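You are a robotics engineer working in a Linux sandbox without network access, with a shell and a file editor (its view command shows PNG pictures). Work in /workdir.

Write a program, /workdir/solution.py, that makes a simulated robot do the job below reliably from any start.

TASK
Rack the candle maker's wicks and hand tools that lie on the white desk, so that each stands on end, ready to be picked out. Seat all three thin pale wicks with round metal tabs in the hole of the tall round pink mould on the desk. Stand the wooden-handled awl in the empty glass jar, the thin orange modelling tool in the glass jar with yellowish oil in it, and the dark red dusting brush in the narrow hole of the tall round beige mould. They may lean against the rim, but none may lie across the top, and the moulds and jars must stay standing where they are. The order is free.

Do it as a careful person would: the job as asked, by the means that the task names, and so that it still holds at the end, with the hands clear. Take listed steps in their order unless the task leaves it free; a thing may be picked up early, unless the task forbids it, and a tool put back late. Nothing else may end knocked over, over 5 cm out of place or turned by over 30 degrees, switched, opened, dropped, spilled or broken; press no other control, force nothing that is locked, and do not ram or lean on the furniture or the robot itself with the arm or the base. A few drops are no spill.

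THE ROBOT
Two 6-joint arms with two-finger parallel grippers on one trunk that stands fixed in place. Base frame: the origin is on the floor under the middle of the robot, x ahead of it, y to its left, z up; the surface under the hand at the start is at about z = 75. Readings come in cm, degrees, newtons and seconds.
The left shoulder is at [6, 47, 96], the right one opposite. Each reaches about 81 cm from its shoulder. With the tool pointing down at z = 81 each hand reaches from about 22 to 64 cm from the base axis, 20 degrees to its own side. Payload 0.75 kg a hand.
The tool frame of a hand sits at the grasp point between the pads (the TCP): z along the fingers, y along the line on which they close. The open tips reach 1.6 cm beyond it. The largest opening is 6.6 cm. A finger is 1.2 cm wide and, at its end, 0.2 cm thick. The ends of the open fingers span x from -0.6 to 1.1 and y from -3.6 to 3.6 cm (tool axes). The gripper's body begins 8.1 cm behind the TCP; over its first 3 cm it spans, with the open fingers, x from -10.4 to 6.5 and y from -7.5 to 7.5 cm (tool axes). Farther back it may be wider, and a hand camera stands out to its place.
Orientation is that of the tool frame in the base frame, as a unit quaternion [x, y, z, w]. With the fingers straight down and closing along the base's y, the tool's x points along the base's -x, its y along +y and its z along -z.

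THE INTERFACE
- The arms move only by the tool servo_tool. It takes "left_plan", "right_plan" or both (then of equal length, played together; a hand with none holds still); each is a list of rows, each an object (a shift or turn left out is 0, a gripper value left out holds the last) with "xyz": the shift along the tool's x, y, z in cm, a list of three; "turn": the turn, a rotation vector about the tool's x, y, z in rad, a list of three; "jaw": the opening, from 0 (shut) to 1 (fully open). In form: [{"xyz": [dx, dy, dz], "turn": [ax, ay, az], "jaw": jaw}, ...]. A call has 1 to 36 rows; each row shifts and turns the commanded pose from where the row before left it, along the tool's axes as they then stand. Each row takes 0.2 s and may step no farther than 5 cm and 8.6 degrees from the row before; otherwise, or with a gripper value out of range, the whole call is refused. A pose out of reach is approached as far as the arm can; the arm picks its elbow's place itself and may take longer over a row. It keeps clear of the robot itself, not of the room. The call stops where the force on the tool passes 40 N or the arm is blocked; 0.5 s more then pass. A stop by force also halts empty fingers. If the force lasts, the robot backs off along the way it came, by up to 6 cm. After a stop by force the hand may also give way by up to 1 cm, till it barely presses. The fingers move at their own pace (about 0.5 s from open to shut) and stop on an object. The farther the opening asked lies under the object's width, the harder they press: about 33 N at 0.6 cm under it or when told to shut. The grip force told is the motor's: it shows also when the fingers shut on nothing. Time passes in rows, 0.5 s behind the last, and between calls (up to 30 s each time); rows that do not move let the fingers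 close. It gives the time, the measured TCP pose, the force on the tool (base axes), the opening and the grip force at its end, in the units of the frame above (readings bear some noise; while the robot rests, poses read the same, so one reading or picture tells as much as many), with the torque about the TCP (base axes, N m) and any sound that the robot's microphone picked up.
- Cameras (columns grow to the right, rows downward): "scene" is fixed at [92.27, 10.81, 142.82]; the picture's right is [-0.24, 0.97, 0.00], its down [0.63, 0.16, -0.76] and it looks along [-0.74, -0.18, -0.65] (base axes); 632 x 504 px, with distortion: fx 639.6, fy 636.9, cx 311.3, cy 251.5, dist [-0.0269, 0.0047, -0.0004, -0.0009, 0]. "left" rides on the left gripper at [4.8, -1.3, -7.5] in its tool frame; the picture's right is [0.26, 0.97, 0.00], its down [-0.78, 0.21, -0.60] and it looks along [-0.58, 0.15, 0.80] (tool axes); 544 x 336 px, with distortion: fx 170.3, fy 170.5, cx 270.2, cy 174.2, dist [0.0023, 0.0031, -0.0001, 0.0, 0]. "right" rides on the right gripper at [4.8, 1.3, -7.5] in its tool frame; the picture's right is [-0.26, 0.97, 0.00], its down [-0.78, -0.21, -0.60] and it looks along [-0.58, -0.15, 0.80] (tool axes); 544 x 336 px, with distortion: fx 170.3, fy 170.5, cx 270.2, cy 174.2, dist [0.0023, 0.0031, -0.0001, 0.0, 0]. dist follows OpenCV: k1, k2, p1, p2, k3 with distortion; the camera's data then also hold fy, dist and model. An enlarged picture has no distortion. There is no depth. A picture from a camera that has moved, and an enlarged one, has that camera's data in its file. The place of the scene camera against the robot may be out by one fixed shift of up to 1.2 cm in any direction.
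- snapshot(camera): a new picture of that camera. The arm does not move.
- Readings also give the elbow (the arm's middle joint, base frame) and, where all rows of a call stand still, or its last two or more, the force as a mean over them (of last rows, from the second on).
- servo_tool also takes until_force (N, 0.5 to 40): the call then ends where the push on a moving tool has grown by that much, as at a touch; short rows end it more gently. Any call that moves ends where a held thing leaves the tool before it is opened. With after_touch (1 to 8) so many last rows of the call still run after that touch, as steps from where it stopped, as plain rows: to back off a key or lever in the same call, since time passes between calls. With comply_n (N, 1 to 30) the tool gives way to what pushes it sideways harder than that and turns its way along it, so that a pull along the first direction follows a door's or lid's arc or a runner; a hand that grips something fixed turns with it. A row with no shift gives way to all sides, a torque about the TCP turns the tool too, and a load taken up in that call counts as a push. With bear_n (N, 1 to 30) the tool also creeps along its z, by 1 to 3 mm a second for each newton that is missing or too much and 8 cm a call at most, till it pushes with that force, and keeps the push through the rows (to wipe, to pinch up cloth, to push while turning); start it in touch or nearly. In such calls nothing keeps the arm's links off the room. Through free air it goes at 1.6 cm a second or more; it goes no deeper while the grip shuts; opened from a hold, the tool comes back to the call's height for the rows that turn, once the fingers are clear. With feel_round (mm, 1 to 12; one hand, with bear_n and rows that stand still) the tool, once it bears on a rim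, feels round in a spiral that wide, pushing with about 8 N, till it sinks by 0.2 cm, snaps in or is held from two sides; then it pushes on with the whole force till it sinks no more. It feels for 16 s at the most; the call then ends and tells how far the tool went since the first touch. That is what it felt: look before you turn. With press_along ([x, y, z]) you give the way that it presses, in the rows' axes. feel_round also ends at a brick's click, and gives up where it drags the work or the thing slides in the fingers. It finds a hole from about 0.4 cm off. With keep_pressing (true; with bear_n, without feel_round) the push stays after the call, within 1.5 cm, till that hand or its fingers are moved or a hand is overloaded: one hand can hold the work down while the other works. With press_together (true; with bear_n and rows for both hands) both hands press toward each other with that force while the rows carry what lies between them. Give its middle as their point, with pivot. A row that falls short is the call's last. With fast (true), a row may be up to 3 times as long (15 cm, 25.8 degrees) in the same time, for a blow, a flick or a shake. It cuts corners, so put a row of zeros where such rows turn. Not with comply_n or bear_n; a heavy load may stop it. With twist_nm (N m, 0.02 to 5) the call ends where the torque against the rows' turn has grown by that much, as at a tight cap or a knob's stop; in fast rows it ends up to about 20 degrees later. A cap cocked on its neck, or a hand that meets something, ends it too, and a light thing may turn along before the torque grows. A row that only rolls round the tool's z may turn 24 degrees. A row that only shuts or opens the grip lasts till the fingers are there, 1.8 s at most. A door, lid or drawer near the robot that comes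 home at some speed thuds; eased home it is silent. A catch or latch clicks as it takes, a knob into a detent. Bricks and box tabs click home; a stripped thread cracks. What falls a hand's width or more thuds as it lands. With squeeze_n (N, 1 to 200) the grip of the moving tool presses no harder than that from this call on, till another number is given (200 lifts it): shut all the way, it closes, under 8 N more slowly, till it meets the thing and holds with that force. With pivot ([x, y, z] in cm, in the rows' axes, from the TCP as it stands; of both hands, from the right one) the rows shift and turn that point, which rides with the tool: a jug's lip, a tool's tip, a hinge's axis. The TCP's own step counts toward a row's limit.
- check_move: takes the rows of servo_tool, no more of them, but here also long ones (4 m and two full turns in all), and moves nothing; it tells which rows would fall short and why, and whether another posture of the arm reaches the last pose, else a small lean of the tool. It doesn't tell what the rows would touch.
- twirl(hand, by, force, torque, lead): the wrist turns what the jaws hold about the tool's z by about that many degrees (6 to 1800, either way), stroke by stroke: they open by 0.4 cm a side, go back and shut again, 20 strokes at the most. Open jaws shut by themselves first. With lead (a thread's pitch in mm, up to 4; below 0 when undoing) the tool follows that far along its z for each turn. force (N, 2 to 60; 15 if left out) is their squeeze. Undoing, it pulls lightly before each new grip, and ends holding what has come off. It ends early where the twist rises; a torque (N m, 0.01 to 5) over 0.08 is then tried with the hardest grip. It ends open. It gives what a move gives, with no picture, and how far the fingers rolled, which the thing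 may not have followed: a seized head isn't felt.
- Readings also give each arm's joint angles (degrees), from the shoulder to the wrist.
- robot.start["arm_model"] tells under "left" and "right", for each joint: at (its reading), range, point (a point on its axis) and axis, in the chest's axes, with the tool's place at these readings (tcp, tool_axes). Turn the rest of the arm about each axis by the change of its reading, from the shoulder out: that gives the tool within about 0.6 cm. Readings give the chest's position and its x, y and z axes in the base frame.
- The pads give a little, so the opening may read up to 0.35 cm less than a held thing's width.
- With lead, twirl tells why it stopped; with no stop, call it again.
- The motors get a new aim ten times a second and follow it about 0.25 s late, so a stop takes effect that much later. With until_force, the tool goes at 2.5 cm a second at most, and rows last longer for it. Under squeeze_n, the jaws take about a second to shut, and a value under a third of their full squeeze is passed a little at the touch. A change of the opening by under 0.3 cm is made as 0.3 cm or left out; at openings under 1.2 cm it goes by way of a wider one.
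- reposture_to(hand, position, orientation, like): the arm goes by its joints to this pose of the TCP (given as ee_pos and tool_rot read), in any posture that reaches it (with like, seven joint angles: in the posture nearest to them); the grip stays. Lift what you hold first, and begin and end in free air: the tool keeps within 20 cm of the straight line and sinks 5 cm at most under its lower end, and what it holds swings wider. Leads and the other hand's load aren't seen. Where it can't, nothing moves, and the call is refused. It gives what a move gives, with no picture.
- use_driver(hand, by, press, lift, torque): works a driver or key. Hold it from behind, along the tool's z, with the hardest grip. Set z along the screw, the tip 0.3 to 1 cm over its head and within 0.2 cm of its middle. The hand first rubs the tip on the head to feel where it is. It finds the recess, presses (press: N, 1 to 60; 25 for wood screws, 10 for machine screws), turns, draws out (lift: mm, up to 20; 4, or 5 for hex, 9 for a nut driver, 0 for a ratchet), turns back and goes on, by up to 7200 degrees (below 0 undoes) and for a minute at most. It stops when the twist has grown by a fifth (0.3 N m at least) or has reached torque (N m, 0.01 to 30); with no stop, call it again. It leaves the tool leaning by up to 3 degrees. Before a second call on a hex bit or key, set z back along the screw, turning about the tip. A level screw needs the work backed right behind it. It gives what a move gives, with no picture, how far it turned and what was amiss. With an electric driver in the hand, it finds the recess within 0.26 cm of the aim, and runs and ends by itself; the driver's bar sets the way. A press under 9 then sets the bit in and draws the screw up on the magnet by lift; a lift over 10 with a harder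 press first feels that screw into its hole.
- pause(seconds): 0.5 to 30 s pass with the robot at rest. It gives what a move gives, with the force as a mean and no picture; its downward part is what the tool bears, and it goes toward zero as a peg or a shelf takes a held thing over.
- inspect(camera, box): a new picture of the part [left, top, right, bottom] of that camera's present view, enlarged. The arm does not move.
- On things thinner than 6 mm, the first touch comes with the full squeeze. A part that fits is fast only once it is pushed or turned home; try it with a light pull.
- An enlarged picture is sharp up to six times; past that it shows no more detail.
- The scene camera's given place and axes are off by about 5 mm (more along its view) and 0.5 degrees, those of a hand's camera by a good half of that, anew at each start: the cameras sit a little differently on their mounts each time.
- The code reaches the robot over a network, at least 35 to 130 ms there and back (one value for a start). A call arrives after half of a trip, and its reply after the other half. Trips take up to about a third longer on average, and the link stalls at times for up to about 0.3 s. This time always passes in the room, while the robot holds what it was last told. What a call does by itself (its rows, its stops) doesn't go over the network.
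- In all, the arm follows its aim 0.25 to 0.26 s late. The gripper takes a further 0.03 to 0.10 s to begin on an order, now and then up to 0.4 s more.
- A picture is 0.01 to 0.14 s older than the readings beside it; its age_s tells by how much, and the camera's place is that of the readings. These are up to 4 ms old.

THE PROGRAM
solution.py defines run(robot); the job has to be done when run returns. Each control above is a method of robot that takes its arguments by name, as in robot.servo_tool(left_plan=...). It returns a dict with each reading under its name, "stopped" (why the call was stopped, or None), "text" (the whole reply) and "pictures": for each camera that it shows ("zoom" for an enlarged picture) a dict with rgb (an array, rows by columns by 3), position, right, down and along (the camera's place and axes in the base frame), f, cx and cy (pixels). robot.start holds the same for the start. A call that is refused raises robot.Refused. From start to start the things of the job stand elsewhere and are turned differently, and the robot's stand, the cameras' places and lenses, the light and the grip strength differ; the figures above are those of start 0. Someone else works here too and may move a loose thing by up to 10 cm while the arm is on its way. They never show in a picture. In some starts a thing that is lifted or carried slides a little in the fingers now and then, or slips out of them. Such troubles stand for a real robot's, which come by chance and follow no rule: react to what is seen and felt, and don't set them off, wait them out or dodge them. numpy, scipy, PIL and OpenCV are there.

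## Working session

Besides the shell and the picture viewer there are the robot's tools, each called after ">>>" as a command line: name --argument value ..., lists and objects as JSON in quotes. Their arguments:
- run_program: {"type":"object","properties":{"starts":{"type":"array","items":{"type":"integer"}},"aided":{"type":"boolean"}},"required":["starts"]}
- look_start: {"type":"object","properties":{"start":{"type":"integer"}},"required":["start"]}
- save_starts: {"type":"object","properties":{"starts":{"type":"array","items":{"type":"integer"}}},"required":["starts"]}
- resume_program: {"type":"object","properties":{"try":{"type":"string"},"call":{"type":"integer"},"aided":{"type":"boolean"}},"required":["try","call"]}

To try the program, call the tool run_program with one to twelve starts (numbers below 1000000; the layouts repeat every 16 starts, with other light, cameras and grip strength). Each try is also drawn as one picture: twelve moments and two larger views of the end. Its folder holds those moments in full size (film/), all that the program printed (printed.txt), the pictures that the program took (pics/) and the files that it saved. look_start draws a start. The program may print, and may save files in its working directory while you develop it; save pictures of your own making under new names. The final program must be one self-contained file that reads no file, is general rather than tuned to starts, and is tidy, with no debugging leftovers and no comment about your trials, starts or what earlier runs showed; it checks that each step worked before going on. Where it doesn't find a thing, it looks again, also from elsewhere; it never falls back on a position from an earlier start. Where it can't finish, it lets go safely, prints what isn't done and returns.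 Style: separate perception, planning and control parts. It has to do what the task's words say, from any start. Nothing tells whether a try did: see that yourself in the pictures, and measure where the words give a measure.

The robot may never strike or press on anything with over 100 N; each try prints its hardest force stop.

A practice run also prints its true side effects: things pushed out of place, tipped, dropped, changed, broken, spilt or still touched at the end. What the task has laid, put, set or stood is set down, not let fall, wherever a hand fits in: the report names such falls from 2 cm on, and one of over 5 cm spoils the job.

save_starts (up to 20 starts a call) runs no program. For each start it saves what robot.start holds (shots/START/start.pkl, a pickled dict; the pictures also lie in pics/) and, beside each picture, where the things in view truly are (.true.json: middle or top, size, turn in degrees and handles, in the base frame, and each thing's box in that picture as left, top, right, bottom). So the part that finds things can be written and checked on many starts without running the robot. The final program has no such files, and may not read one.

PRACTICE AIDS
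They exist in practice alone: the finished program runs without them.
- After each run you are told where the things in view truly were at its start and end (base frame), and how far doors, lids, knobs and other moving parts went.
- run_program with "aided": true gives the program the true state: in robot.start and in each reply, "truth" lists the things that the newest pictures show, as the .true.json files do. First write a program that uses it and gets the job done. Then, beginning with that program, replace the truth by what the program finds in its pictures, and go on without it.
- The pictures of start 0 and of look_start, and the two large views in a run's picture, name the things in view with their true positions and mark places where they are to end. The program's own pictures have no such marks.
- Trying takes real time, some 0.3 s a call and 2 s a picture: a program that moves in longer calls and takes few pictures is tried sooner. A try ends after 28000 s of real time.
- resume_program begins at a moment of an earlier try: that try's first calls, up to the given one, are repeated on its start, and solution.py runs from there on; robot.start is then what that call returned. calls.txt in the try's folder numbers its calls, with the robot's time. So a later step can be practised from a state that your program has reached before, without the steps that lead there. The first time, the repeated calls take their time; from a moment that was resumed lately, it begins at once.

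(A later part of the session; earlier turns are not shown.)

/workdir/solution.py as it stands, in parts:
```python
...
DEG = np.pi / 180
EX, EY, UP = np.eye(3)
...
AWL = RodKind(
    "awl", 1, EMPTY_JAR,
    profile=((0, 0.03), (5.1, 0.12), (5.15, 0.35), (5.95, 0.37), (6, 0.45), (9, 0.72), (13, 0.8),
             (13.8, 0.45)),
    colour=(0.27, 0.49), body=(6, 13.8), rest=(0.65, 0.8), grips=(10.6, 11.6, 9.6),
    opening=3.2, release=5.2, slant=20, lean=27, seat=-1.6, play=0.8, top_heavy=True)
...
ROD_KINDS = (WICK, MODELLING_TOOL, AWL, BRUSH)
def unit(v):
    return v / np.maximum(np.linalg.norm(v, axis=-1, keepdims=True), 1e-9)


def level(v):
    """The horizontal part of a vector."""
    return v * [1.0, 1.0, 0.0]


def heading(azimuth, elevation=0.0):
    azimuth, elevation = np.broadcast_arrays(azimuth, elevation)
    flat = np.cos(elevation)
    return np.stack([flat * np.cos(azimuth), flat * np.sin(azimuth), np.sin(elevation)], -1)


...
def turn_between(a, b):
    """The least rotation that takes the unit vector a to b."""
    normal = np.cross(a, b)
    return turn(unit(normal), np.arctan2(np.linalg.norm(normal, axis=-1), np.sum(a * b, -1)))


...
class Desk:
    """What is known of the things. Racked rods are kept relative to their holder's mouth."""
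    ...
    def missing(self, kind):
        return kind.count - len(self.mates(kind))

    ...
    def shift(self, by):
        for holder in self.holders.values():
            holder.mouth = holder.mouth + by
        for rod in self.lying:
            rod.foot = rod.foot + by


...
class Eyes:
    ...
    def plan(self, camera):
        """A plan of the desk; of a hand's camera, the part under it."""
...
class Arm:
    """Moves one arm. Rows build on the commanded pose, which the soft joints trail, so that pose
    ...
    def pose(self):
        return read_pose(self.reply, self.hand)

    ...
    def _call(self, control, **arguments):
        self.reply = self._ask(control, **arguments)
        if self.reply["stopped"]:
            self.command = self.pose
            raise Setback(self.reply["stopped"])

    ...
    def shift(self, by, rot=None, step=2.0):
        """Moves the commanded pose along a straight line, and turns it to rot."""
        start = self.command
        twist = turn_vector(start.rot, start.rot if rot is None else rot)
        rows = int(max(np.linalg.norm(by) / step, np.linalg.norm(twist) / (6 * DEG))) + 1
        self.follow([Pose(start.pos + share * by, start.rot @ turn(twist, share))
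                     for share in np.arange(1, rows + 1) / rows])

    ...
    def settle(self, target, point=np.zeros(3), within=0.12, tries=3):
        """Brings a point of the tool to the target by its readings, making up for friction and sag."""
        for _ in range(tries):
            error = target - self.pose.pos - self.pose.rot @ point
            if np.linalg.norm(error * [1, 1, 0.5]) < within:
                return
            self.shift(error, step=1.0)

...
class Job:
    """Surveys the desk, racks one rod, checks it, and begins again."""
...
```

```bash
cd /workdir && cat dev/debug.py && cat dev/mont.py && ls runs/073_start815/pics | grep png | awk -F_ '$1>425 && $1<505' | tr '\n' ' '; sed -n '1,/^class Seating/p' src/3_planning.py
```

```text
# ---- development wrapper
import pickle,traceback,time as _time
np.set_printoptions(precision=2,suppress=True,linewidth=200)
NAMES={'tabbed wick':WICK,'wooden awl':AWL,'orange modelling tool':MODELLING_TOOL,'dusting brush':BRUSH}
class Rec:
    def __init__(s,robot): s.r=robot;s.start=robot.start;s.Refused=robot.Refused;s.aided='truth' in robot.start;s.n=0;s.c=0;s.t=0;s.log=[];s.fits=[]
    def __getattr__(s,name):
        def call(**k):
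            s.c+=1
            try: r=getattr(s.r,name)(**k)
            except s.Refused as e: L('REFUSED',name,np.array(k.get('like',0)),np.array(k.get('position',0)),e);raise
            if 'time_s' in r: s.t=r['time_s']
            for p in (r.get('pictures') or {}).values():
                if k.get('camera') in GAIN: p['rgb']=np.clip(np.asarray(p['rgb'],np.float32)*GAIN[k['camera']],0,255)
            if r.get('pictures'): s.n+=1
            if name=='reposture_to': L('REPOSTURE')
            if r.get('stopped'): print('STOP c%d'%s.c,r['stopped'][15:].replace('the force on the tool passed its limit','').replace('(the readings are from after the stop)',''))
            if any('out of reach' in a for a in r): L('OUTOFREACH',name,[(a,r[a]) for a in r if 'out of reach' in a])
            if name=='check_move' and any('fall short' in a for a in r): L('CHECK',r['text'][:400])
            return r
        return call
R=None
GAIN={}
def L(*a): print('%4.0f c%d'%(R.t,R.c),*a,flush=True)
def draw_rod(im,v,r,c=(0,0,255)):
    s=np.linspace(0,r.kind.length,40);side=unit(np.cross(r.axis,r.foot-v.place));Q=r.kind.radius(s)[:,None]+(0.15 if r.kind.tab else 0)
    P=v.project(np.r_[r.at(s)+Q*side,(r.at(s)-Q*side)[::-1]]);cv2.polylines(im,[np.int32(P*16)],True,c,1,cv2.LINE_AA,4)
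    P=v.project(arc(r.foot[None],side[None],np.cross(side,r.axis)[None],r.kind.tab or .1,np.arange(0,360,20))[0]);cv2.polylines(im,[np.int32(P*16)],True,(0,200,0),1,cv2.LINE_AA,4)
def draw_holder(im,v,h,c=(0,0,255)):
    for r,z in((h.kind.hole,0),(h.kind.radius,0),(h.kind.radius,h.kind.height)):
        for p in v.project(h.mouth-z*UP+r*heading(np.arange(0,360,10)*DEG)): cv2.circle(im,tuple(np.int32(p*16)),12,c,-1,cv2.LINE_AA,4)
def plain(x): return ('rod',x.kind.name,x.foot,x.axis) if isinstance(x,Rod) else ('holder',x.kind.name,x.mouth) if isinstance(x,Holder) else [plain(y) for y in x] if isinstance(x,(list,tuple)) else x
def save(tag,v,rods=(),holders=(),text='',args=()):
    im=np.ascontiguousarray(np.clip(v.rgb,0,255).astype(np.uint8))
    for r in rods: draw_rod(im,v,r)
    for h in holders: draw_holder(im,v,h)
    cv2.putText(im,'c%d %s %s'%(R.c,tag,text),(4,22),0,0.7,(255,0,0),2)
    R.log.append(dict(tag=tag,c=R.c,n=getattr(v,'n',R.n),place=v.place,matrix=v.matrix,tint=v.tint,args=plain(args),jpg=cv2.imencode('.jpg',im[...,::-1],[1,80])[1]))
def wrap(owner,name):
    def deco(f):
        g=globals()[name] if owner is None else getattr(owner,name)
        h=lambda *a,**k:f(g,*a,**k)
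        globals().__setitem__(name,h) if owner is None else setattr(owner,name,h)
    return deco
def truth(kind,near):
    T=R.snapshot(camera='scene')['truth']
    nm={PINK_MOULD:'tall pink tulip mould',BEIGE_MOULD:'tall rosebud mould'}.get(kind.holder,'empty candle jar')
    h=min([np.array(o['centre']) for o in T if o['name']==nm],key=lambda c:np.linalg.norm(c-near),default=near);h=np.r_[h[:2],75+kind.holder.height]
    return h,[(np.array(o['centre'])-h,o['tilt'],o['foot_top_z'][0]) for o in T if NAMES.get(o['name']) is kind and o['centre'][2]>77]
@wrap(Eyes,'_part')
def _(g,*a): v=g(*a);v.n=R.n;return v
@wrap(Eyes,'look')
def _(g,*a): R.v=g(*a);return R.v
@wrap(Eyes,'plan')
def _(g,*a): n=R.n;R.v=g(*a);R.v.n=(n+1,R.n);return R.v
@wrap(None,'fit_lying')
def _(g,*a): R.fit=g(*a);return R.fit
@wrap(None,'best_fit')
def _(g,*a,**k): f=g(*a,**k);R.fits=R.fits[-1:]+[f];return f
@wrap(Eyes,'lying')
def _(g,s,hand,rod,reach):
    try: return g(s,hand,rod,reach)
    finally: f=R.fit;save('close',R.v,[f],text='%.2f'%f.score,args=(rod,reach));L('  close %.2f'%f.score,(f.middle-rod.middle)[:2],'%.1f'%np.degrees(np.cross(rod.axis,f.axis)[2]))
@wrap(None,'sight_holder')
def _(g,v,h,reach,step):
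    f=g(v,h,reach,step);R.seen=f
    if len(reach)==3: save('wide',pin(v,f,h),[],[h],'%.2f'%f.score,(h,))
    return f
@wrap(Eyes,'holder')
def _(g,s,cam,h,pts):
    p=g(s,cam,h,pts);f=R.seen;d=unit(f.mouth-R.v.place)
    R.pin='%s %.2f %.1f r%.0f'%(cam[0],f.score,np.linalg.norm(np.cross(d,f.mouth-h.mouth)),np.degrees(f.axis@unit(np.cross(d,UP))));R.h=h
    save('pin' if p else 'nopin',pin(R.v,f,h),[],[h],R.pin,(h,cam))
    if not p: L('  NOPIN',R.pin)
    elif len(pts)==1 and pts[0] is h.mouth: L('    nb',h.kind.name,R.pin)
    return p
@wrap(Job,'check_neighbours')
def _(g,s,arm):
    eye=s.eyes.scene.place
    for h in s.desk.holders.values():
        d=np.linalg.norm(level(h.mouth-arm.pose.pos));gap=min(sight_gap(a.body(),eye,h.at(3)) for a in s.arms.values())
        if h.score and d<22 and gap<=6:
            ring=h.kind.radius*heading(np.arange(0,360,45)*DEG);spots=np.r_[h.mouth+ring,h.at(1)+ring]
            share=ramp(sight_gap(arm.body(),eye,spots[:,None]),1.6,0.3).mean()
            with contextlib.redirect_stdout(None):
                s.eyes.holder('scene',h,[h.mouth]);a=R.pin
                s.eyes.holder(arm.hand,h,[h.mouth]);b=R.pin
            L('    SKIPPED','seat' if s.held else 'pick',h.kind.name[:4],'%.1f %.1f %.2f'%(d,gap,share),a,b)
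    g(s,arm)
@wrap(None,'sight_tab')
def _(g,v,rod):
    x=g(v,rod);f=R.fits[-1];save('tab',v,[f],[R.h],'%.2f pin %s'%(f.score,R.pin),(rod,));L('    tab %.2f'%f.score,f.foot-rod.foot,'pin',R.pin);return x
@wrap(None,'fit_held')
def _(g,v,rod,reach):
    f=g(v,rod,reach);save('held',v,[f],[R.h],'%.2f pin %s'%(f.score,R.pin),(rod,reach));L('    held %.2f'%f.score,f.foot-rod.foot,'pin',R.pin);return f
@wrap(None,'fuse')
def _(g,*a): R.fused=g(*a);return R.fused
@wrap(None,'find_standing')
def _(g,views,kind,h,most,cap):
    F=g(views,kind,h,most,cap)
    for v in views: save('stand',v,F,[h],' '.join('%.2f'%f.score for f in F),(h,most))
    L('  standing %d/%d views %d'%(len(F),len(most),len(views)),*['%.2f %s t%.0f'%(f.score,(f.at(kind.length/2)-h.mouth).round(1),np.degrees(np.arccos(f.axis[2]))) for f in F])
    if R.aided: L('      true',*['%s t%s f%s'%t for t in truth(kind,h.mouth)[1]])
    return F
@wrap(Job,'measure')
def _(g,s,arm,wary,rough):
    g(s,arm,wary,rough);k=s.held.kind;h=s.desk.holders[k.holder];rod=s.held.in_base(arm.pose);o=''
    if R.aided:
        m,T=truth(k,h.mouth);c=rod.at(k.length/2)-h.mouth
        if T: t=min(T,key=lambda t:np.linalg.norm(t[0]-c));o='ERR %s true tilt %s anchor %s'%(c-t[0],t[1] if k.tab else '',(h.mouth-m)[:2].round(1))
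    L('  measured','rough' if rough else 'fine',rod.foot-h.mouth,'doubt %.2f mis %.1f tilt %.1f'%(R.fused[1],R.fused[0].score,np.degrees(np.arccos(rod.axis[2]))),o)
@wrap(Job,'take_in')
def _(g,s,cam):
    g(s,cam);d=s.desk;save('plan',R.v,d.lying+d.standing(),d.holders.values(),cam)
    L('survey',cam,*['%s %.2f %s'%(k.name[0],h.score,h.mouth[:2].round(1)) for k,h in d.holders.items()],'|',*['%s %.2f %s'%(r.kind.name[0],r.score,r.middle[:2].round()) for r in d.lying])
@wrap(Job,'rack')
def _(g,s,x): L('RACK',x.rod.kind.name,x.rod.middle,'%.1f'%x.cost,x.hand,x.style,(x.joints/DEG).round());g(s,x)
@wrap(None,'plan_seating')
def _(g,*a,**k):
    p=g(*a,**k)
    if p and not k: L('  seating %.1f'%p.cost,(p.joints/DEG).round(),p.seat,'away',p.away)
    return p
@wrap(None,'plan_transit')
def _(g,kin,start,goal,opening,desk,other,held=None):
    J=g(kin,start,goal,opening,desk,other,held)
    if J is None: print('NOWAY c%d'%R.c,kin.hand,(start/DEG).round(),(goal/DEG).round(),bool(held));R.log.append(dict(tag='noway',c=R.c,args=(kin.hand,start,goal,opening,plain(list(desk.holders.values())),plain(desk.lying),plain(desk.racked),other,held and plain(held))));return J
    P=kin.forward(J);b=kin.body(P,J,opening);room=clearance(b,desk);ap=balls_apart(b,other);hr=9
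    if held:
        stem=held.at(np.linspace(0,held.kind.length,8));hr=clearance((P.pos[:,None]+stem@np.swapaxes(P.rot,1,2),np.full(8,0.6)),desk).min()
    if room.min()<0.5 or ap<2 or hr<0.8: L('  TIGHT',kin.hand,'%.1f %.1f %.1f apart %.1f held %.1f'%(room[0],room.min(),room[-1],ap,hr))
    return J
@wrap(Arm,'feel_down')
def _(g,s,target,beyond,point=np.zeros(3),step=0.25,line=UP):
    m=g(s,target,beyond,point,step,line);L('  feel',m,s.pose.pos+s.pose.rot@point-target);return m
@wrap(Arm,'_ease')
def _(g,s):
    a,z,c=s.push,s.pose.pos[2],R.c;g(s);L('  ease',R.c-c,a,s.push,'%.2f'%(s.pose.pos[2]-z))
@wrap(Arm,'set_jaws')
def _(g,s,o,wait=0):
    b=s.gap;g(s,o,wait)
    if wait: L('  jaws',b,'->',s.gap)
def run(robot):
    global R
    R=Rec(robot);t=_time.process_time()
    with open('out.txt','w') as f, contextlib.redirect_stdout(f):
        try: Job(R).run()
        except Exception: print('CRASH',traceback.format_exc())
        L('end; cpu %.0f'%(_time.process_time()-t))
    pickle.dump(R.log,open('log.pkl','wb'))
    print(''.join(l[:110] for l in open('out.txt') if l[0].isalpha())[-700:])
import sys,cv2,numpy as np
def mont(files,out,cols=3,w=None,label=True):
    ims=[cv2.imread(f) if isinstance(f,str) else f for f in files]
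    if w: ims=[cv2.resize(i,(w,int(i.shape[0]*w/i.shape[1])),interpolation=cv2.INTER_AREA) for i in ims]
    H=max(i.shape[0] for i in ims);W=max(i.shape[1] for i in ims)
    rows=-(-len(ims)//cols);o=np.zeros((rows*H,cols*W,3),np.uint8)
    for k,i in enumerate(ims):
        i=i.copy()
        if label and isinstance(files[k],str): cv2.putText(i,files[k].split('/')[-1][:-4],(4,14),0,.45,(0,0,255),1)
        o[k//cols*H:k//cols*H+i.shape[0],k%cols*W:k%cols*W+i.shape[1]]=i
    cv2.imwrite(out,o)
if __name__=='__main__':
    mont(sys.argv[4:],sys.argv[1],int(sys.argv[2]),int(sys.argv[3]))
427_left.png 428_zoom.png 433_left.png 434_zoom.png 447_zoom.png 448_zoom.png 449_zoom.png 450_zoom.png 454_right.png 455_zoom.png 456_right.png 457_zoom.png 466_zoom.png 467_right.png 468_zoom.png 469_right.png 470_zoom.png 494_zoom.png 498_left.png 499_zoom.png 500_left.png 501_zoom.png 504_zoom.png # ======================================================================================
# Planning
# ======================================================================================

FINGERS_DOWN = np.diag([-1.0, 1.0, -1.0])
FULL_OPENING = 6.6
FINGERTIP = np.array([0.25, 0.0, 1.6])            # middle of the fingers' ends, tool axes
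STAND_FRONT, STAND_TOP = 17.6, 83.3               # the board that carries the arms
TURRET, TURRET_RADIUS = (6.0, 47.0, 100.0), 11.0  # top of the left arm's base; the right one is opposite
CLUTTER_FRONT, CLUTTER_TOP = 60.0, 86.0           # the back of the desk, where other things stand
HOVER = 7.5                                       # over a grasp, for the first close look
LIFT = 11.0                                       # over a grasp, before the rod is turned
GATE, ENTRY = 4.3, 0.8                            # of a rod's foot over the mouth, for a rough and a fine aim
SAG = 1.5                                         # of a rising arm under its commanded way
BACK_OFF = 6.0                                    # from a rod that was let go
REST_LEAN = 39 * DEG                              # of a hand tool that rests against its holder's rim


def finger_section(z):
    """From where to where a finger spans along the tool's x at that z, and how thick it is."""
    return [np.interp(z, (-6.5, -4.5, 1.6), sizes) for sizes in ((-1.9, -2.2, -0.2), (2.3, 2.8, 0.7), (2.4, 2.3, 0.2))]


class Kinematics:
    """Closed-form kinematics of one arm, with the measures from the robot's own arm model.

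    The joints are waist, shoulder, elbow, forearm roll, wrist pitch and wrist roll, with their
    signs turned so that both arms share the formulas."""

    MOVING = [0, 1, 3, 4, 5, 6]
    TOOL = np.array([[0.0, 0, 1], [0, 1, 0], [-1, 0, 0]])

    def __init__(self, start, hand):
        model = start["arm_model"][hand]
        point, axis = np.array(model["point"]), np.array(model["axis"])
        upper, fore, tool = point[3] - point[1], point[5] - point[3], model["tcp"] - point[5]
        self.hand = hand
        self.snags = []         # postures in which a step went wrong; plans shun them
        self.shoulder = point[1] + start["chest position"]
        self.upper, self.fore, self.tool = (np.linalg.norm(v) for v in (upper, fore, tool))
        self.crook = np.arccos(upper[2] / self.upper) * np.sign(upper @ fore - upper[2] * fore[2])
        self.crook -= model["at"][1] * DEG
        self.signs = np.sign([axis[0] @ UP, 1, 1, axis[4] @ fore, 1, axis[6] @ tool])
        self.low, self.high = np.array(model["range"])[self.MOVING].T * DEG
        pose, camera = read_pose(start, hand), start["pictures"][hand]
        self.camera = (camera["position"] - pose.pos) @ pose.rot
        self.gaze = unit(camera["along"] - 0.33 * np.asarray(camera["down"])) @ pose.rot     # past the fingers

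    def from_reading(self, degrees):
        return np.array(degrees)[self.MOVING] * DEG * self.signs

    def to_reading(self, joints):
        return np.insert(joints * self.signs / DEG, 2, 0.0).tolist()

    def elbow(self, joints):
        return self.shoulder + self.upper * heading(joints[..., 0], np.pi / 2 - self.crook - joints[..., 1])

    def forward(self, joints):
        waist, shoulder, elbow, roll, pitch, twist = joints.T
        fore = turn(UP, waist) @ turn(EY, shoulder + elbow - np.pi / 2)
        hand = fore @ turn(EX, roll) @ turn(EY, pitch) @ turn(EX, twist)
        return Pose(self.elbow(joints) + self.fore * fore[..., 0] + self.tool * hand[..., 0], hand @ self.TOOL)

    def inverse(self, pose, bend):
        """Joints for poses, with the wrist pitched to the side that bend (+1 or -1) gives."""
        x, y, z = (pose.pos - self.tool * pose.rot[..., 2] - self.shoulder).T
        waist, out = np.arctan2(y, x), np.hypot(x, y)
        span = np.hypot(out, z)
        cosine = (self.upper ** 2 + span ** 2 - self.fore ** 2) / (2 * self.upper * span)
        upper = np.arctan2(out, z) - np.arccos(np.clip(cosine, -1, 1))
        fore = np.arctan2(self.upper * np.cos(upper) - z, out - self.upper * np.sin(upper))
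        wrist = np.swapaxes(turn(UP, waist) @ turn(EY, fore), -1, -2) @ pose.rot @ self.TOOL.T
        return np.stack([waist, upper - self.crook, fore + np.pi / 2 - upper + self.crook,
                         np.arctan2(bend * wrist[..., 1, 0], -bend * wrist[..., 2, 0]),
                         bend * np.arccos(np.clip(wrist[..., 0, 0], -1, 1)),
                         np.arctan2(bend * wrist[..., 0, 1], bend * wrist[..., 0, 2])], -1)

    def slack(self, joints):
        """Degrees left to the nearest joint limit, to a stretched arm or to a straight wrist."""
        to_limit = np.minimum(joints - self.low, self.high - joints).min(-1)
        to_stretch = joints[..., 2] - self.crook - 20 * DEG
        to_straight = np.abs(joints[..., 4]) - 6 * DEG
        return np.minimum.reduce([to_limit, to_stretch, to_straight]) / DEG

    def hull(self, opening):
        """Points that outline the hand, in tool axes."""
        def box(*spans):
            grid = combinations(*(np.linspace(a, b, int(np.ceil((b - a) / 2.6)) + 1) for a, b in spans))
            return grid.T[np.any([(g == a) | (g == b) for g, (a, b) in zip(grid, spans)], 0)]

        parts = [box((-1.7, 3.0), (-7.5, 7.5), (-9.7, -7.6)),
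                 box((-3.2, 2.0), (-2.5, 2.5), (-22.0, -9.7)),
                 box((-10.4, -5.3), (-2.5, 2.5), (-13.5, -9.3)),
                 box(*((c - 1.2, c + 1.2) for c in self.camera + [0.4, 0, 0]))]
        for z in (1.6, 0.9, 0.2, -0.6, -1.6, -3.0, -4.5, -6.5):
            back, front, thick = finger_section(z)
            outer = opening / 2 + thick
            parts.append(combinations((back, (back + front) / 2, front), (-outer, 0, outer), (z,)).T)
        return np.vstack(parts)

    def body(self, pose, joints, opening):
        """Balls (middles, radii) round hand and forearm; they grow with what the readings may be off."""
        hull = self.hull(opening)
        hand = pose.pos[..., None, :] + hull @ np.swapaxes(pose.rot, -1, -2)
        wrist = (pose.pos - self.tool * pose.rot[..., 2])[..., None, :]
        share = np.linspace(0.1, 1, 8)[:, None]
        forearm = wrist + share * (self.elbow(joints)[..., None, :] - wrist)
        doubt = np.minimum(0.3 + 0.06 * np.linalg.norm(hull, axis=1), 1.2)
        return np.concatenate([hand, forearm], -2), np.r_[doubt, np.full(len(share), 4.0)]


def corner(a, b):
    """The distance from a square edge, given those from its two faces."""
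    return np.hypot(np.maximum(a, 0), np.maximum(b, 0)) + np.minimum(np.maximum(a, b), 0)


def clearance(balls, desk, skip=None, touching=False, clutter_front=CLUTTER_FRONT):
    """Least distance of the balls from the robot's stand, the desk and all on it but the rod skip.

    With touching, the fingers (the smallest balls) may come down to the desk."""
    points, radii = balls
    x, y, z = np.moveaxis(points, -1, 0)
    gaps = [np.where(touching & (radii < 0.6), np.inf, z - DESK_Z),
            corner(x - STAND_FRONT, z - STAND_TOP), corner(clutter_front - x, z - CLUTTER_TOP) + 0.5,
            corner(np.hypot(x - TURRET[0], np.abs(y) - TURRET[1]) - TURRET_RADIUS, z - TURRET[2])]
    for holder in desk.holders.values():
        aside = np.linalg.norm(points[..., :2] - holder.mouth[:2], axis=-1)
        gaps.append(corner(aside - holder.kind.radius, z - holder.mouth[2]))
    for rod in desk.lying + desk.standing():
        if rod is not skip:
            gaps.append(segment_distance(points, rod.foot, rod.head) - rod.kind.thickness / 2)
    return (np.minimum.reduce(gaps) - radii).min(-1)


def shortfall(value, wanted, scale):
    """A cost that is 0 from the wanted value up and 1 at scale under it."""
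    return (np.maximum(wanted - value, 0) / scale) ** 2


def stations_cost(kin, stations, bend, openings, desk, **allowances):
    """Cost of going straight through batches of poses, infinite where the arm can't, and the joints
    at the first of them."""
    joints = np.array([kin.inverse(pose, bend) for pose in stations])
    slack = kin.slack(joints).min(0)
    swing = np.abs(np.diff(joints, axis=0)).max((0, 2), initial=0.0)
    able = (slack > 4) & (swing < 70 * DEG)
    room = np.full(len(slack), -np.inf)
    if able.any():
        room[able] = np.min([clearance(kin.body(pose.pick(able), q[able], opening), desk, **allowances)
                             for pose, q, opening in zip(stations, joints, openings)], 0)
    cost = shortfall(slack, 18, 10) + shortfall(room, 0.8, 0.5) + shortfall(room, 2.5, 3) + 0.5 * swing ** 2
    for snag in kin.snags:
        cost += 3 * np.exp(-np.sum((joints[0] - snag) ** 2, -1) / 0.5)
    return np.where(room > -0.3, cost, np.inf), joints[0]


def sight_gap(balls, eye, target):
    """How far the balls stay from the line of sight."""
    return (segment_distance(balls[0], target, eye) - balls[1]).min(-1)


def hidden_share(balls, eye, mouth):
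    """How much of a holder's mouth and of the space over it the balls hide from the eye."""
    spots = mouth + np.r_[2.8 * heading(np.arange(0, 360, 72) * DEG), np.outer((0, 1.5, 3.5), UP)]
    return np.mean([ramp(sight_gap(balls, eye, spot), 1.6, 0.3) for spot in spots], 0)


class Grasp(NamedTuple):
    cost: float
    hand: str
    rod: Rod
    style: np.ndarray       # grip distance, side of the hand toward the foot, slant, roll
    pose: Pose
    joints: np.ndarray      # hovering over it


class Seating(NamedTuple):
```

```bash
cd /workdir && P=runs/073_start815/pics; python dev/mont.py tmp/a.png 4 400 $P/434_zoom.png $P/447_zoom.png $P/457_zoom.png $P/466_zoom.png $P/469_right.png $P/470_zoom.png $P/494_zoom.png $P/501_zoom.png; cat dev/t_awl.py | head -60; cat dev/aided.sh; cat dev/edit.py
```

```text
import glob,re,sys,numpy as np
Z=[]
for f in sorted(glob.glob('/workdir/runs/%s/out.txt'%sys.argv[1])):
    cur=None
    for l in open(f):
        if ' RACK ' in l: cur=l.split('RACK ')[1][:3]
        m=re.search(r'standing 1/1 views \d \S+ \[(.*?)\] t(\d+)',l)
        if m and cur==sys.argv[2]:
            v=np.array(m.group(1).split(),float);Z.append((v[2],round(np.hypot(*v[:2]),1),int(m.group(2)),f.split('/')[-2]));cur=None
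Z.sort();print(len(Z));print(np.unique([z[0] for z in Z],return_counts=True))
for z in Z[-7:]: print(*z)
cd /workdir; cat src/1_head.py dev/stub.py src/3_planning.py src/4_control.py src/5_job.py > solution.py
cat >> solution.py <<'F'
def run(robot):
    import contextlib
    with open('out.txt','w') as f, contextlib.redirect_stdout(f): Job(Rec(robot)).run()
F
import re
def sub(f,old,new):
    p='/workdir/'+f;s=open(p).read();assert s.count(old)==1,(f,s.count(old),old[:60]);open(p,'w').write(s.replace(old,new))
def block(f,start,end,new):
    p='/workdir/'+f;s=open(p).read();assert s.count(start)==1,(f,s.count(start),start);a=s.index(start);b=s.index(end,a+len(start)) if end else len(s);open(p,'w').write(s[:a]+new+s[b:])
H,P,N,C,J,D='src/1_head.py','src/2_perception.py','src/3_planning.py','src/4_control.py','src/5_job.py','dev/debug.py'
```

View /workdir/tmp/a.png

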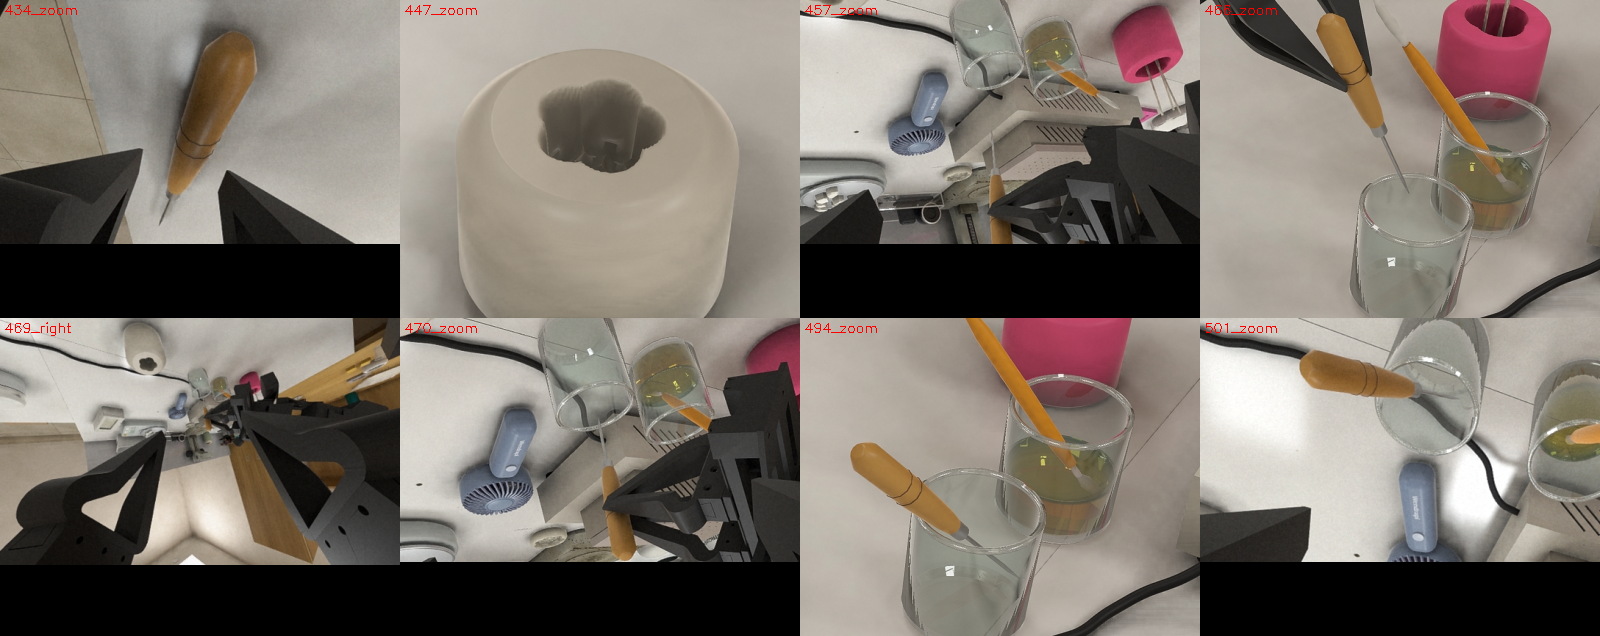

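```bash
cd /workdir && cp solution.py final_v1.py && rm -rf src_bak10 && cp -r src src_bak10 && cat > dev/rel.py <<'E'
import numpy as np,cv2
from scipy.spatial.transform import Rotation
np.set_printoptions(precision=2,suppress=True)
HAND='left';MODE=0
def run(robot):
    ims=[]
    def show(tag,r=None):
        s=robot.snapshot(camera='scene');T=s['truth']
        a=[o for o in T if o['name']=='wooden awl'][0]
        j=min([o for o in T if o['name']=='empty candle jar'],key=lambda o:np.linalg.norm(np.subtract(o['centre'],a['centre'])))
        p=s['pictures']['scene'];d=np.array(j['centre'])+[0,0,3]-p['position'];u=p['cx']+p['f']*(d@p['right'])/(d@p['along']);v=p['cy']+p['f']*(d@p['down'])/(d@p['along'])
        z=robot.inspect(camera='scene',box=[int(u-70),int(v-65),int(u+60),int(v+65)])['pictures']['zoom']['rgb']
        z=cv2.resize(np.uint8(z)[...,::-1],(400,400),interpolation=cv2.INTER_AREA);cv2.putText(z,tag,(4,20),0,.7,(255,0,0),2);ims.append(z)
        print(tag,np.subtract(a['centre'],j['centre']),a.get('tilt'),a.get('foot_top_z'),j['centre'],r and (r[HAND+'_finger_gap'],r[HAND+'_ft_force']))
    s=robot.start
    print(Rotation.from_quat(s[HAND+'_tool_rot']).as_matrix().T,s[HAND+'_ee_pos'])
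    show('held',s)
    def go(rows): return robot.servo_tool(**{HAND+'_plan':rows})
    if MODE==0:
        show('open',go([{'jaw':5.2/6.6},{},{}]))
    else:
        for o in (1.7,2.1,2.6,3.2,3.8,4.5,5.2): show('%.1f'%o,go([{'jaw':o/6.6}]))
    while len(ims)%4: ims.append(ims[0]*0)
    cv2.imwrite('rel.png',np.vstack([np.hstack(ims[i:i+4]) for i in range(0,len(ims),4)]))
E
cp dev/rel.py solution.py
```

```text
(no output)
```

>>> resume_program --try "073_start815" --call 449 --aided true

```text
start 815: the program ran to its end; ended at 377 s after 5 calls; force stops 0; side effects: none; picture: runs/074_start815/film.png
truly, at the start (base frame, cm): tabbed wick middle [27.0, 20.0, 75.3], turned -90.0 degrees; tall pink tulip mould middle [49.0, 23.5, 78.0], turned 70.0 degrees; tabbed wick middle [37.0, 12.0, 75.4], turned -90.0 degrees; tabbed wick middle [27.0, 28.0, 75.3], turned -90.0 degrees; wooden awl middle [26.5, 2.6, 75.7], turned -98.0 degrees; empty candle jar middle [54.2, 1.9, 78.4], turned -90.0 degrees; orange modelling tool middle [44.8, -7.7, 75.5], turned -7.0 degrees; empty candle jar middle [54.3, 11.8, 78.4], turned -82.0 degrees; dusting brush middle [37.1, -35.9, 75.6], turned -70.0 degrees; tall rosebud mould middle [50.1, -15.1, 78.0], turned 106.0 degrees; warming plate middle [68.8, 26.3, 80.4], turned -88.0 degrees; warming plate cord middle [59.9, -24.0, 75.7]; fan button middle [70.4, 4.1, 77.9], slid to -0.0 (shut 0.0, open 0.2)
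truly, at the end (base frame, cm): tabbed wick middle [49.5, 23.1, 82.0], turned 46.0 degrees; tall pink tulip mould middle [49.0, 23.5, 78.0], turned 70.0 degrees; tabbed wick middle [48.9, 25.3, 82.0], turned 153.0 degrees; tabbed wick middle [48.3, 23.4, 82.0], turned -1.0 degrees; wooden awl middle [53.2, 0.1, 81.9], turned 52.0 degrees; empty candle jar middle [54.2, 1.9, 78.4], turned -90.0 degrees; orange modelling tool middle [51.8, 10.7, 82.5], turned 20.0 degrees; empty candle jar middle [54.3, 11.8, 78.4], turned -82.0 degrees; dusting brush middle [37.1, -35.9, 75.6], turned -70.0 degrees; tall rosebud mould middle [50.1, -15.1, 78.0], turned 106.0 degrees; fan button middle [70.4, 4.1, 77.9], slid to -0.0 (shut 0.0, open 0.2); blue hand fan middle [72.5, 4.7, 76.8], turned -74.0 degrees; warming plate cord middle [59.9, -24.0, 75.7]; fan rotor middle [77.3, 6.1, 76.8], turned to 0.0 degrees (shut 0.0, open 360.0); warming plate middle [68.8, 26.3, 80.4], turned -88.0 degrees; wick case lid middle [86.8, -20.5, 78.5], turned to -0.0 degrees (shut 0.0, open 125.0)
truly, parts that move: fan button slides from 0 (shut) to 2 (open) mm: -0 at the start, -0 to -0 on the way, -0 at the end; fan rotor turns from 0 (shut) to 360 (open) degrees: 0 at the start, 0 to 0 on the way, 0 at the end; sprung tweezer leaf turns from 0 (shut) to 6 (open) degrees: -0 at the start, -0 to -0 on the way, -0 at the end; wick case lid turns from 0 (shut) to 125 (open) degrees: -0 at the start, -0 to -0 on the way, -0 at the end
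[[ 0.26 -0.56  0.79]
 [-0.45 -0.79 -0.42]
 [ 0.86 -0.24 -0.46]] [52.68, 1.72, 84.67]
held [-0.9 -1.7  4. ] 92 [75.8, 89.0] [54.2, 1.9, 78.4] (1.34, [-3.2, 1.0, 5.6])
open [-1.  -1.8  3.5] 99 [76.3, 87.6] [54.2, 1.9, 78.4] (5.25, [-4.6, 6.0, 4.1])
```

```bash
cd /workdir && sed 's/MODE=0$/MODE=1/; s/^        print(tag,/        tag=="held" and print(a)\n        print(tag,/' dev/rel.py > solution.py && grep -n "MODE" solution.py; grep -rho "wooden awl middle[^;]*" runs/073_start815/printed.txt | head
```

```text
4:HAND='left';MODE=1
20:    if MODE==0:
```

>>> resume_program --try "073_start815" --call 449 --aided true

```text
start 815: the program ran to its end; ended at 384 s after 23 calls; force stops 0; side effects: none; picture: runs/075_start815/film.png
truly, at the start (base frame, cm): tabbed wick middle [27.0, 20.0, 75.3], turned -90.0 degrees; tall pink tulip mould middle [49.0, 23.5, 78.0], turned 70.0 degrees; tabbed wick middle [37.0, 12.0, 75.4], turned -90.0 degrees; tabbed wick middle [27.0, 28.0, 75.3], turned -90.0 degrees; wooden awl middle [26.5, 2.6, 75.7], turned -98.0 degrees; empty candle jar middle [54.2, 1.9, 78.4], turned -90.0 degrees; orange modelling tool middle [44.8, -7.7, 75.5], turned -7.0 degrees; empty candle jar middle [54.3, 11.8, 78.4], turned -82.0 degrees; dusting brush middle [37.1, -35.9, 75.6], turned -70.0 degrees; tall rosebud mould middle [50.1, -15.1, 78.0], turned 106.0 degrees; warming plate middle [68.8, 26.3, 80.4], turned -88.0 degrees; warming plate cord middle [59.9, -24.0, 75.7]; fan button middle [70.4, 4.1, 77.9], slid to -0.0 (shut 0.0, open 0.2)
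truly, at the end (base frame, cm): tabbed wick middle [49.5, 23.1, 82.0], turned 46.0 degrees; tall pink tulip mould middle [49.0, 23.5, 78.0], turned 70.0 degrees; tabbed wick middle [48.9, 25.3, 82.0], turned 153.0 degrees; tabbed wick middle [48.3, 23.4, 82.0], turned -1.0 degrees; wooden awl middle [52.6, 2.0, 81.3], turned 15.0 degrees; empty candle jar middle [54.2, 1.9, 78.4], turned -90.0 degrees; orange modelling tool middle [51.8, 10.7, 82.5], turned 20.0 degrees; empty candle jar middle [54.3, 11.8, 78.4], turned -82.0 degrees; dusting brush middle [37.1, -35.9, 75.6], turned -70.0 degrees; tall rosebud mould middle [50.1, -15.1, 78.0], turned 106.0 degrees; fan button middle [70.4, 4.1, 77.9], slid to -0.0 (shut 0.0, open 0.2); blue hand fan middle [72.5, 4.7, 76.8], turned -74.0 degrees; warming plate cord middle [59.9, -24.0, 75.7]; fan rotor middle [77.3, 6.1, 76.8], turned to 0.0 degrees (shut 0.0, open 360.0); warming plate middle [68.8, 26.3, 80.4], turned -88.0 degrees; wick case lid middle [86.8, -20.5, 78.5], turned to -0.0 degrees (shut 0.0, open 125.0)
truly, parts that move: fan button slides from 0 (shut) to 2 (open) mm: -0 at the start, -0 to -0 on the way, -0 at the end; fan rotor turns from 0 (shut) to 360 (open) degrees: 0 at the start, 0 to 0 on the way, 0 at the end; wick case lid turns from 0 (shut) to 125 (open) degrees: -0 at the start, -0 to -0 on the way, -0 at the end
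[[ 0.26 -0.56  0.79]
 [-0.45 -0.79 -0.42]
 [ 0.86 -0.24 -0.46]] [52.68, 1.72, 84.67]
{'name': 'wooden awl', 'centre': [53.3, 0.2, 82.4], 'size': [13.8, 1.6, 1.6], 'yaw': 52.0, 'tilt': 92, 'foot_top_z': [75.8, 89.0]}
held [-0.9 -1.7  4. ] 92 [75.8, 89.0] [54.2, 1.9, 78.4] (1.34, [-3.2, 1.0, 5.6])
1.7 [-1.6  0.1  2.9] 59 [75.1, 87.4] [54.2, 1.9, 78.4] (1.74, [-4.6, 6.0, 4.1])
2.1 [-1.6  0.1  2.9] 59 [75.1, 87.4] [54.2, 1.9, 78.4] (2.14, [1.2, -2.0, 4.3])
2.6 [-1.6  0.1  2.9] 59 [75.1, 87.4] [54.2, 1.9, 78.4] (2.64, [0.6, -1.7, 3.9])
3.2 [-1.6  0.1  2.9] 59 [75.1, 87.4] [54.2, 1.9, 78.4] (3.23, [0.8, -1.5, 3.0])
3.8 [-1.6  0.1  2.9] 59 [75.1, 87.4] [54.2, 1.9, 78.4] (3.84, [-1.5, 2.3, 4.6])
4.5 [-1.6  0.1  2.9] 59 [75.1, 87.4] [54.2, 1.9, 78.4] (4.54, [-2.8, 3.8, 3.7])
5.2 [-1.6  0.1  2.9] 59 [75.1, 87.4] [54.2, 1.9, 78.4] (5.25, [-3.0, 2.7, 4.0])
```

```bash
cd /workdir && cat > dev/relexp.py <<'E'

# ---- release experiment (aided)
import traceback,json
KIND,NAME,TRIALS=AWL,'wooden awl',48
ROD_KINDS_ALL=ROD_KINDS
Desk.wanted=lambda s:[KIND] if s.missing(KIND) else []
class Done(BaseException): pass
PLAN=[]
_ps=plan_seating
def plan_seating(*a,**k):
    p=_ps(*a,**k)
    if not k: PLAN[:]=[p,a[1]]
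    return p
_sj=Arm.set_jaws
MODES=[(-1.6,27,()),(-1.6,27,(.4,.8,1.3,1.9,2.6)),(-2.3,32,()),(-2.3,32,(.4,.8,1.3,1.9,2.6))]
def experiment(arm,job):
    rng=np.random.default_rng(int(abs(arm.pose.pos[0])*1000));plan=PLAN[0];half=KIND.length/2
    def truth():
        T=arm.reply.get('truth') or []
        if not any(o['name']==NAME for o in T) or sum(o['name']=='empty candle jar' for o in T)<2: T=arm.robot.snapshot(camera='scene')['truth']
        c=np.array([o for o in T if o['name']==NAME][0]['centre'])
        j=min([np.array(o['centre']) for o in T if o['name']=='empty candle jar'],key=lambda x:np.linalg.norm(x-c))
        return c,np.r_[j[:2],75.8]
    held=job.desk.racked[-1];R0=arm.pose.rot;at=held.axis@R0
    way=np.arctan2(plan.axis[1],plan.axis[0]);w=heading(way);side=np.cross(UP,w)
    c,j=truth();ct=(c-arm.pose.pos)@R0;ct0=ct.copy();R0=turn_between(held.axis,plan.axis)@R0
    f=c-half*held.axis-j
    print('first',np.round([f@w,f@side,f[2],np.degrees(np.arccos(held.axis[2]))],2))
    out=[];mode=0;j0=j
    for n in range(TRIALS):
        a=arm.pose.rot@at;f=c-half*a-j;g=arm.gap
        rows=[{'jaw':(g+d)/6.6} for d in MODES[mode][2]]+[{'jaw':KIND.release/6.6},{},{}]
        arm._call(arm.robot.servo_tool,**{arm.hand+'_plan':rows})
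        c,j=truth();o=level(c-j);r=np.linalg.norm(o)
        out.append([mode,f@w,f@side,f[2],np.degrees(np.arcsin(a@w)),np.degrees(np.arcsin(a@side)),g,c[2],r,np.degrees(np.arctan2(o@side,o@w)),np.linalg.norm(j-j0)])
        json.dump(out,open('rel.json','w'))
        if c[2]<80.5 or r>3: break
        s=(r+2.8)/half;a1=s*unit(o)+np.sqrt(1-s*s)*UP
        R=turn_between(plan.axis,a1)@R0
        arm.shift(c-R@ct0-arm.pose.pos,R@arm.pose.rot.T@arm.command.rot,step=1.0);arm.settle(c,ct0)
        _sj(arm,0.0,wait=1)
        if not arm.holding: break
        at=unit((a1@arm.pose.rot)*[1,0,1])
        c,j=truth();ct=(c-arm.pose.pos)@arm.pose.rot
        mode=(n+1)%len(MODES);seat,lean,_=MODES[mode]
        a=unit(heading(way,(90-lean+rng.uniform(-3,3))*DEG)+side*rng.uniform(-4,4)*DEG)
        foot=(seat+rng.uniform(-.3,.9))*w+rng.uniform(-.5,.5)*side+rng.uniform(0,.4)*UP
        a0=unit(heading(way,(90-lean)*DEG));R=turn_between(R0@at,a)@R0
        arm.shift(j+foot+half*a+0.8*a-R@ct-arm.pose.pos,R@arm.pose.rot.T@arm.command.rot,step=0.5)
        c,j=truth();j0=j;ct=(c-arm.pose.pos)@arm.pose.rot
        arm.settle(j+foot,ct-half*at)
        c,j=truth()
    out=np.array(out)
    for m in range(len(MODES)): print(m,*['%.1f'%z for z in sorted(out[out[:,0]==m,7]-81.2)[-4:]],end=' | ')
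    print(len(out))
def run(robot):
    job=Job(robot)
    def sj(arm,o,wait=0):
        if o==KIND.release and wait==2:
            try: experiment(arm,job)
            except Exception: print(traceback.format_exc()[-250:])
            raise Done
        _sj(arm,o,wait)
    Arm.set_jaws=sj
    try: job.run()
    except Done: pass
E
cat final_v1.py dev/relexp.py > solution.py; python -c "exec(open('solution.py').read())"
```

```text
(no output)
```

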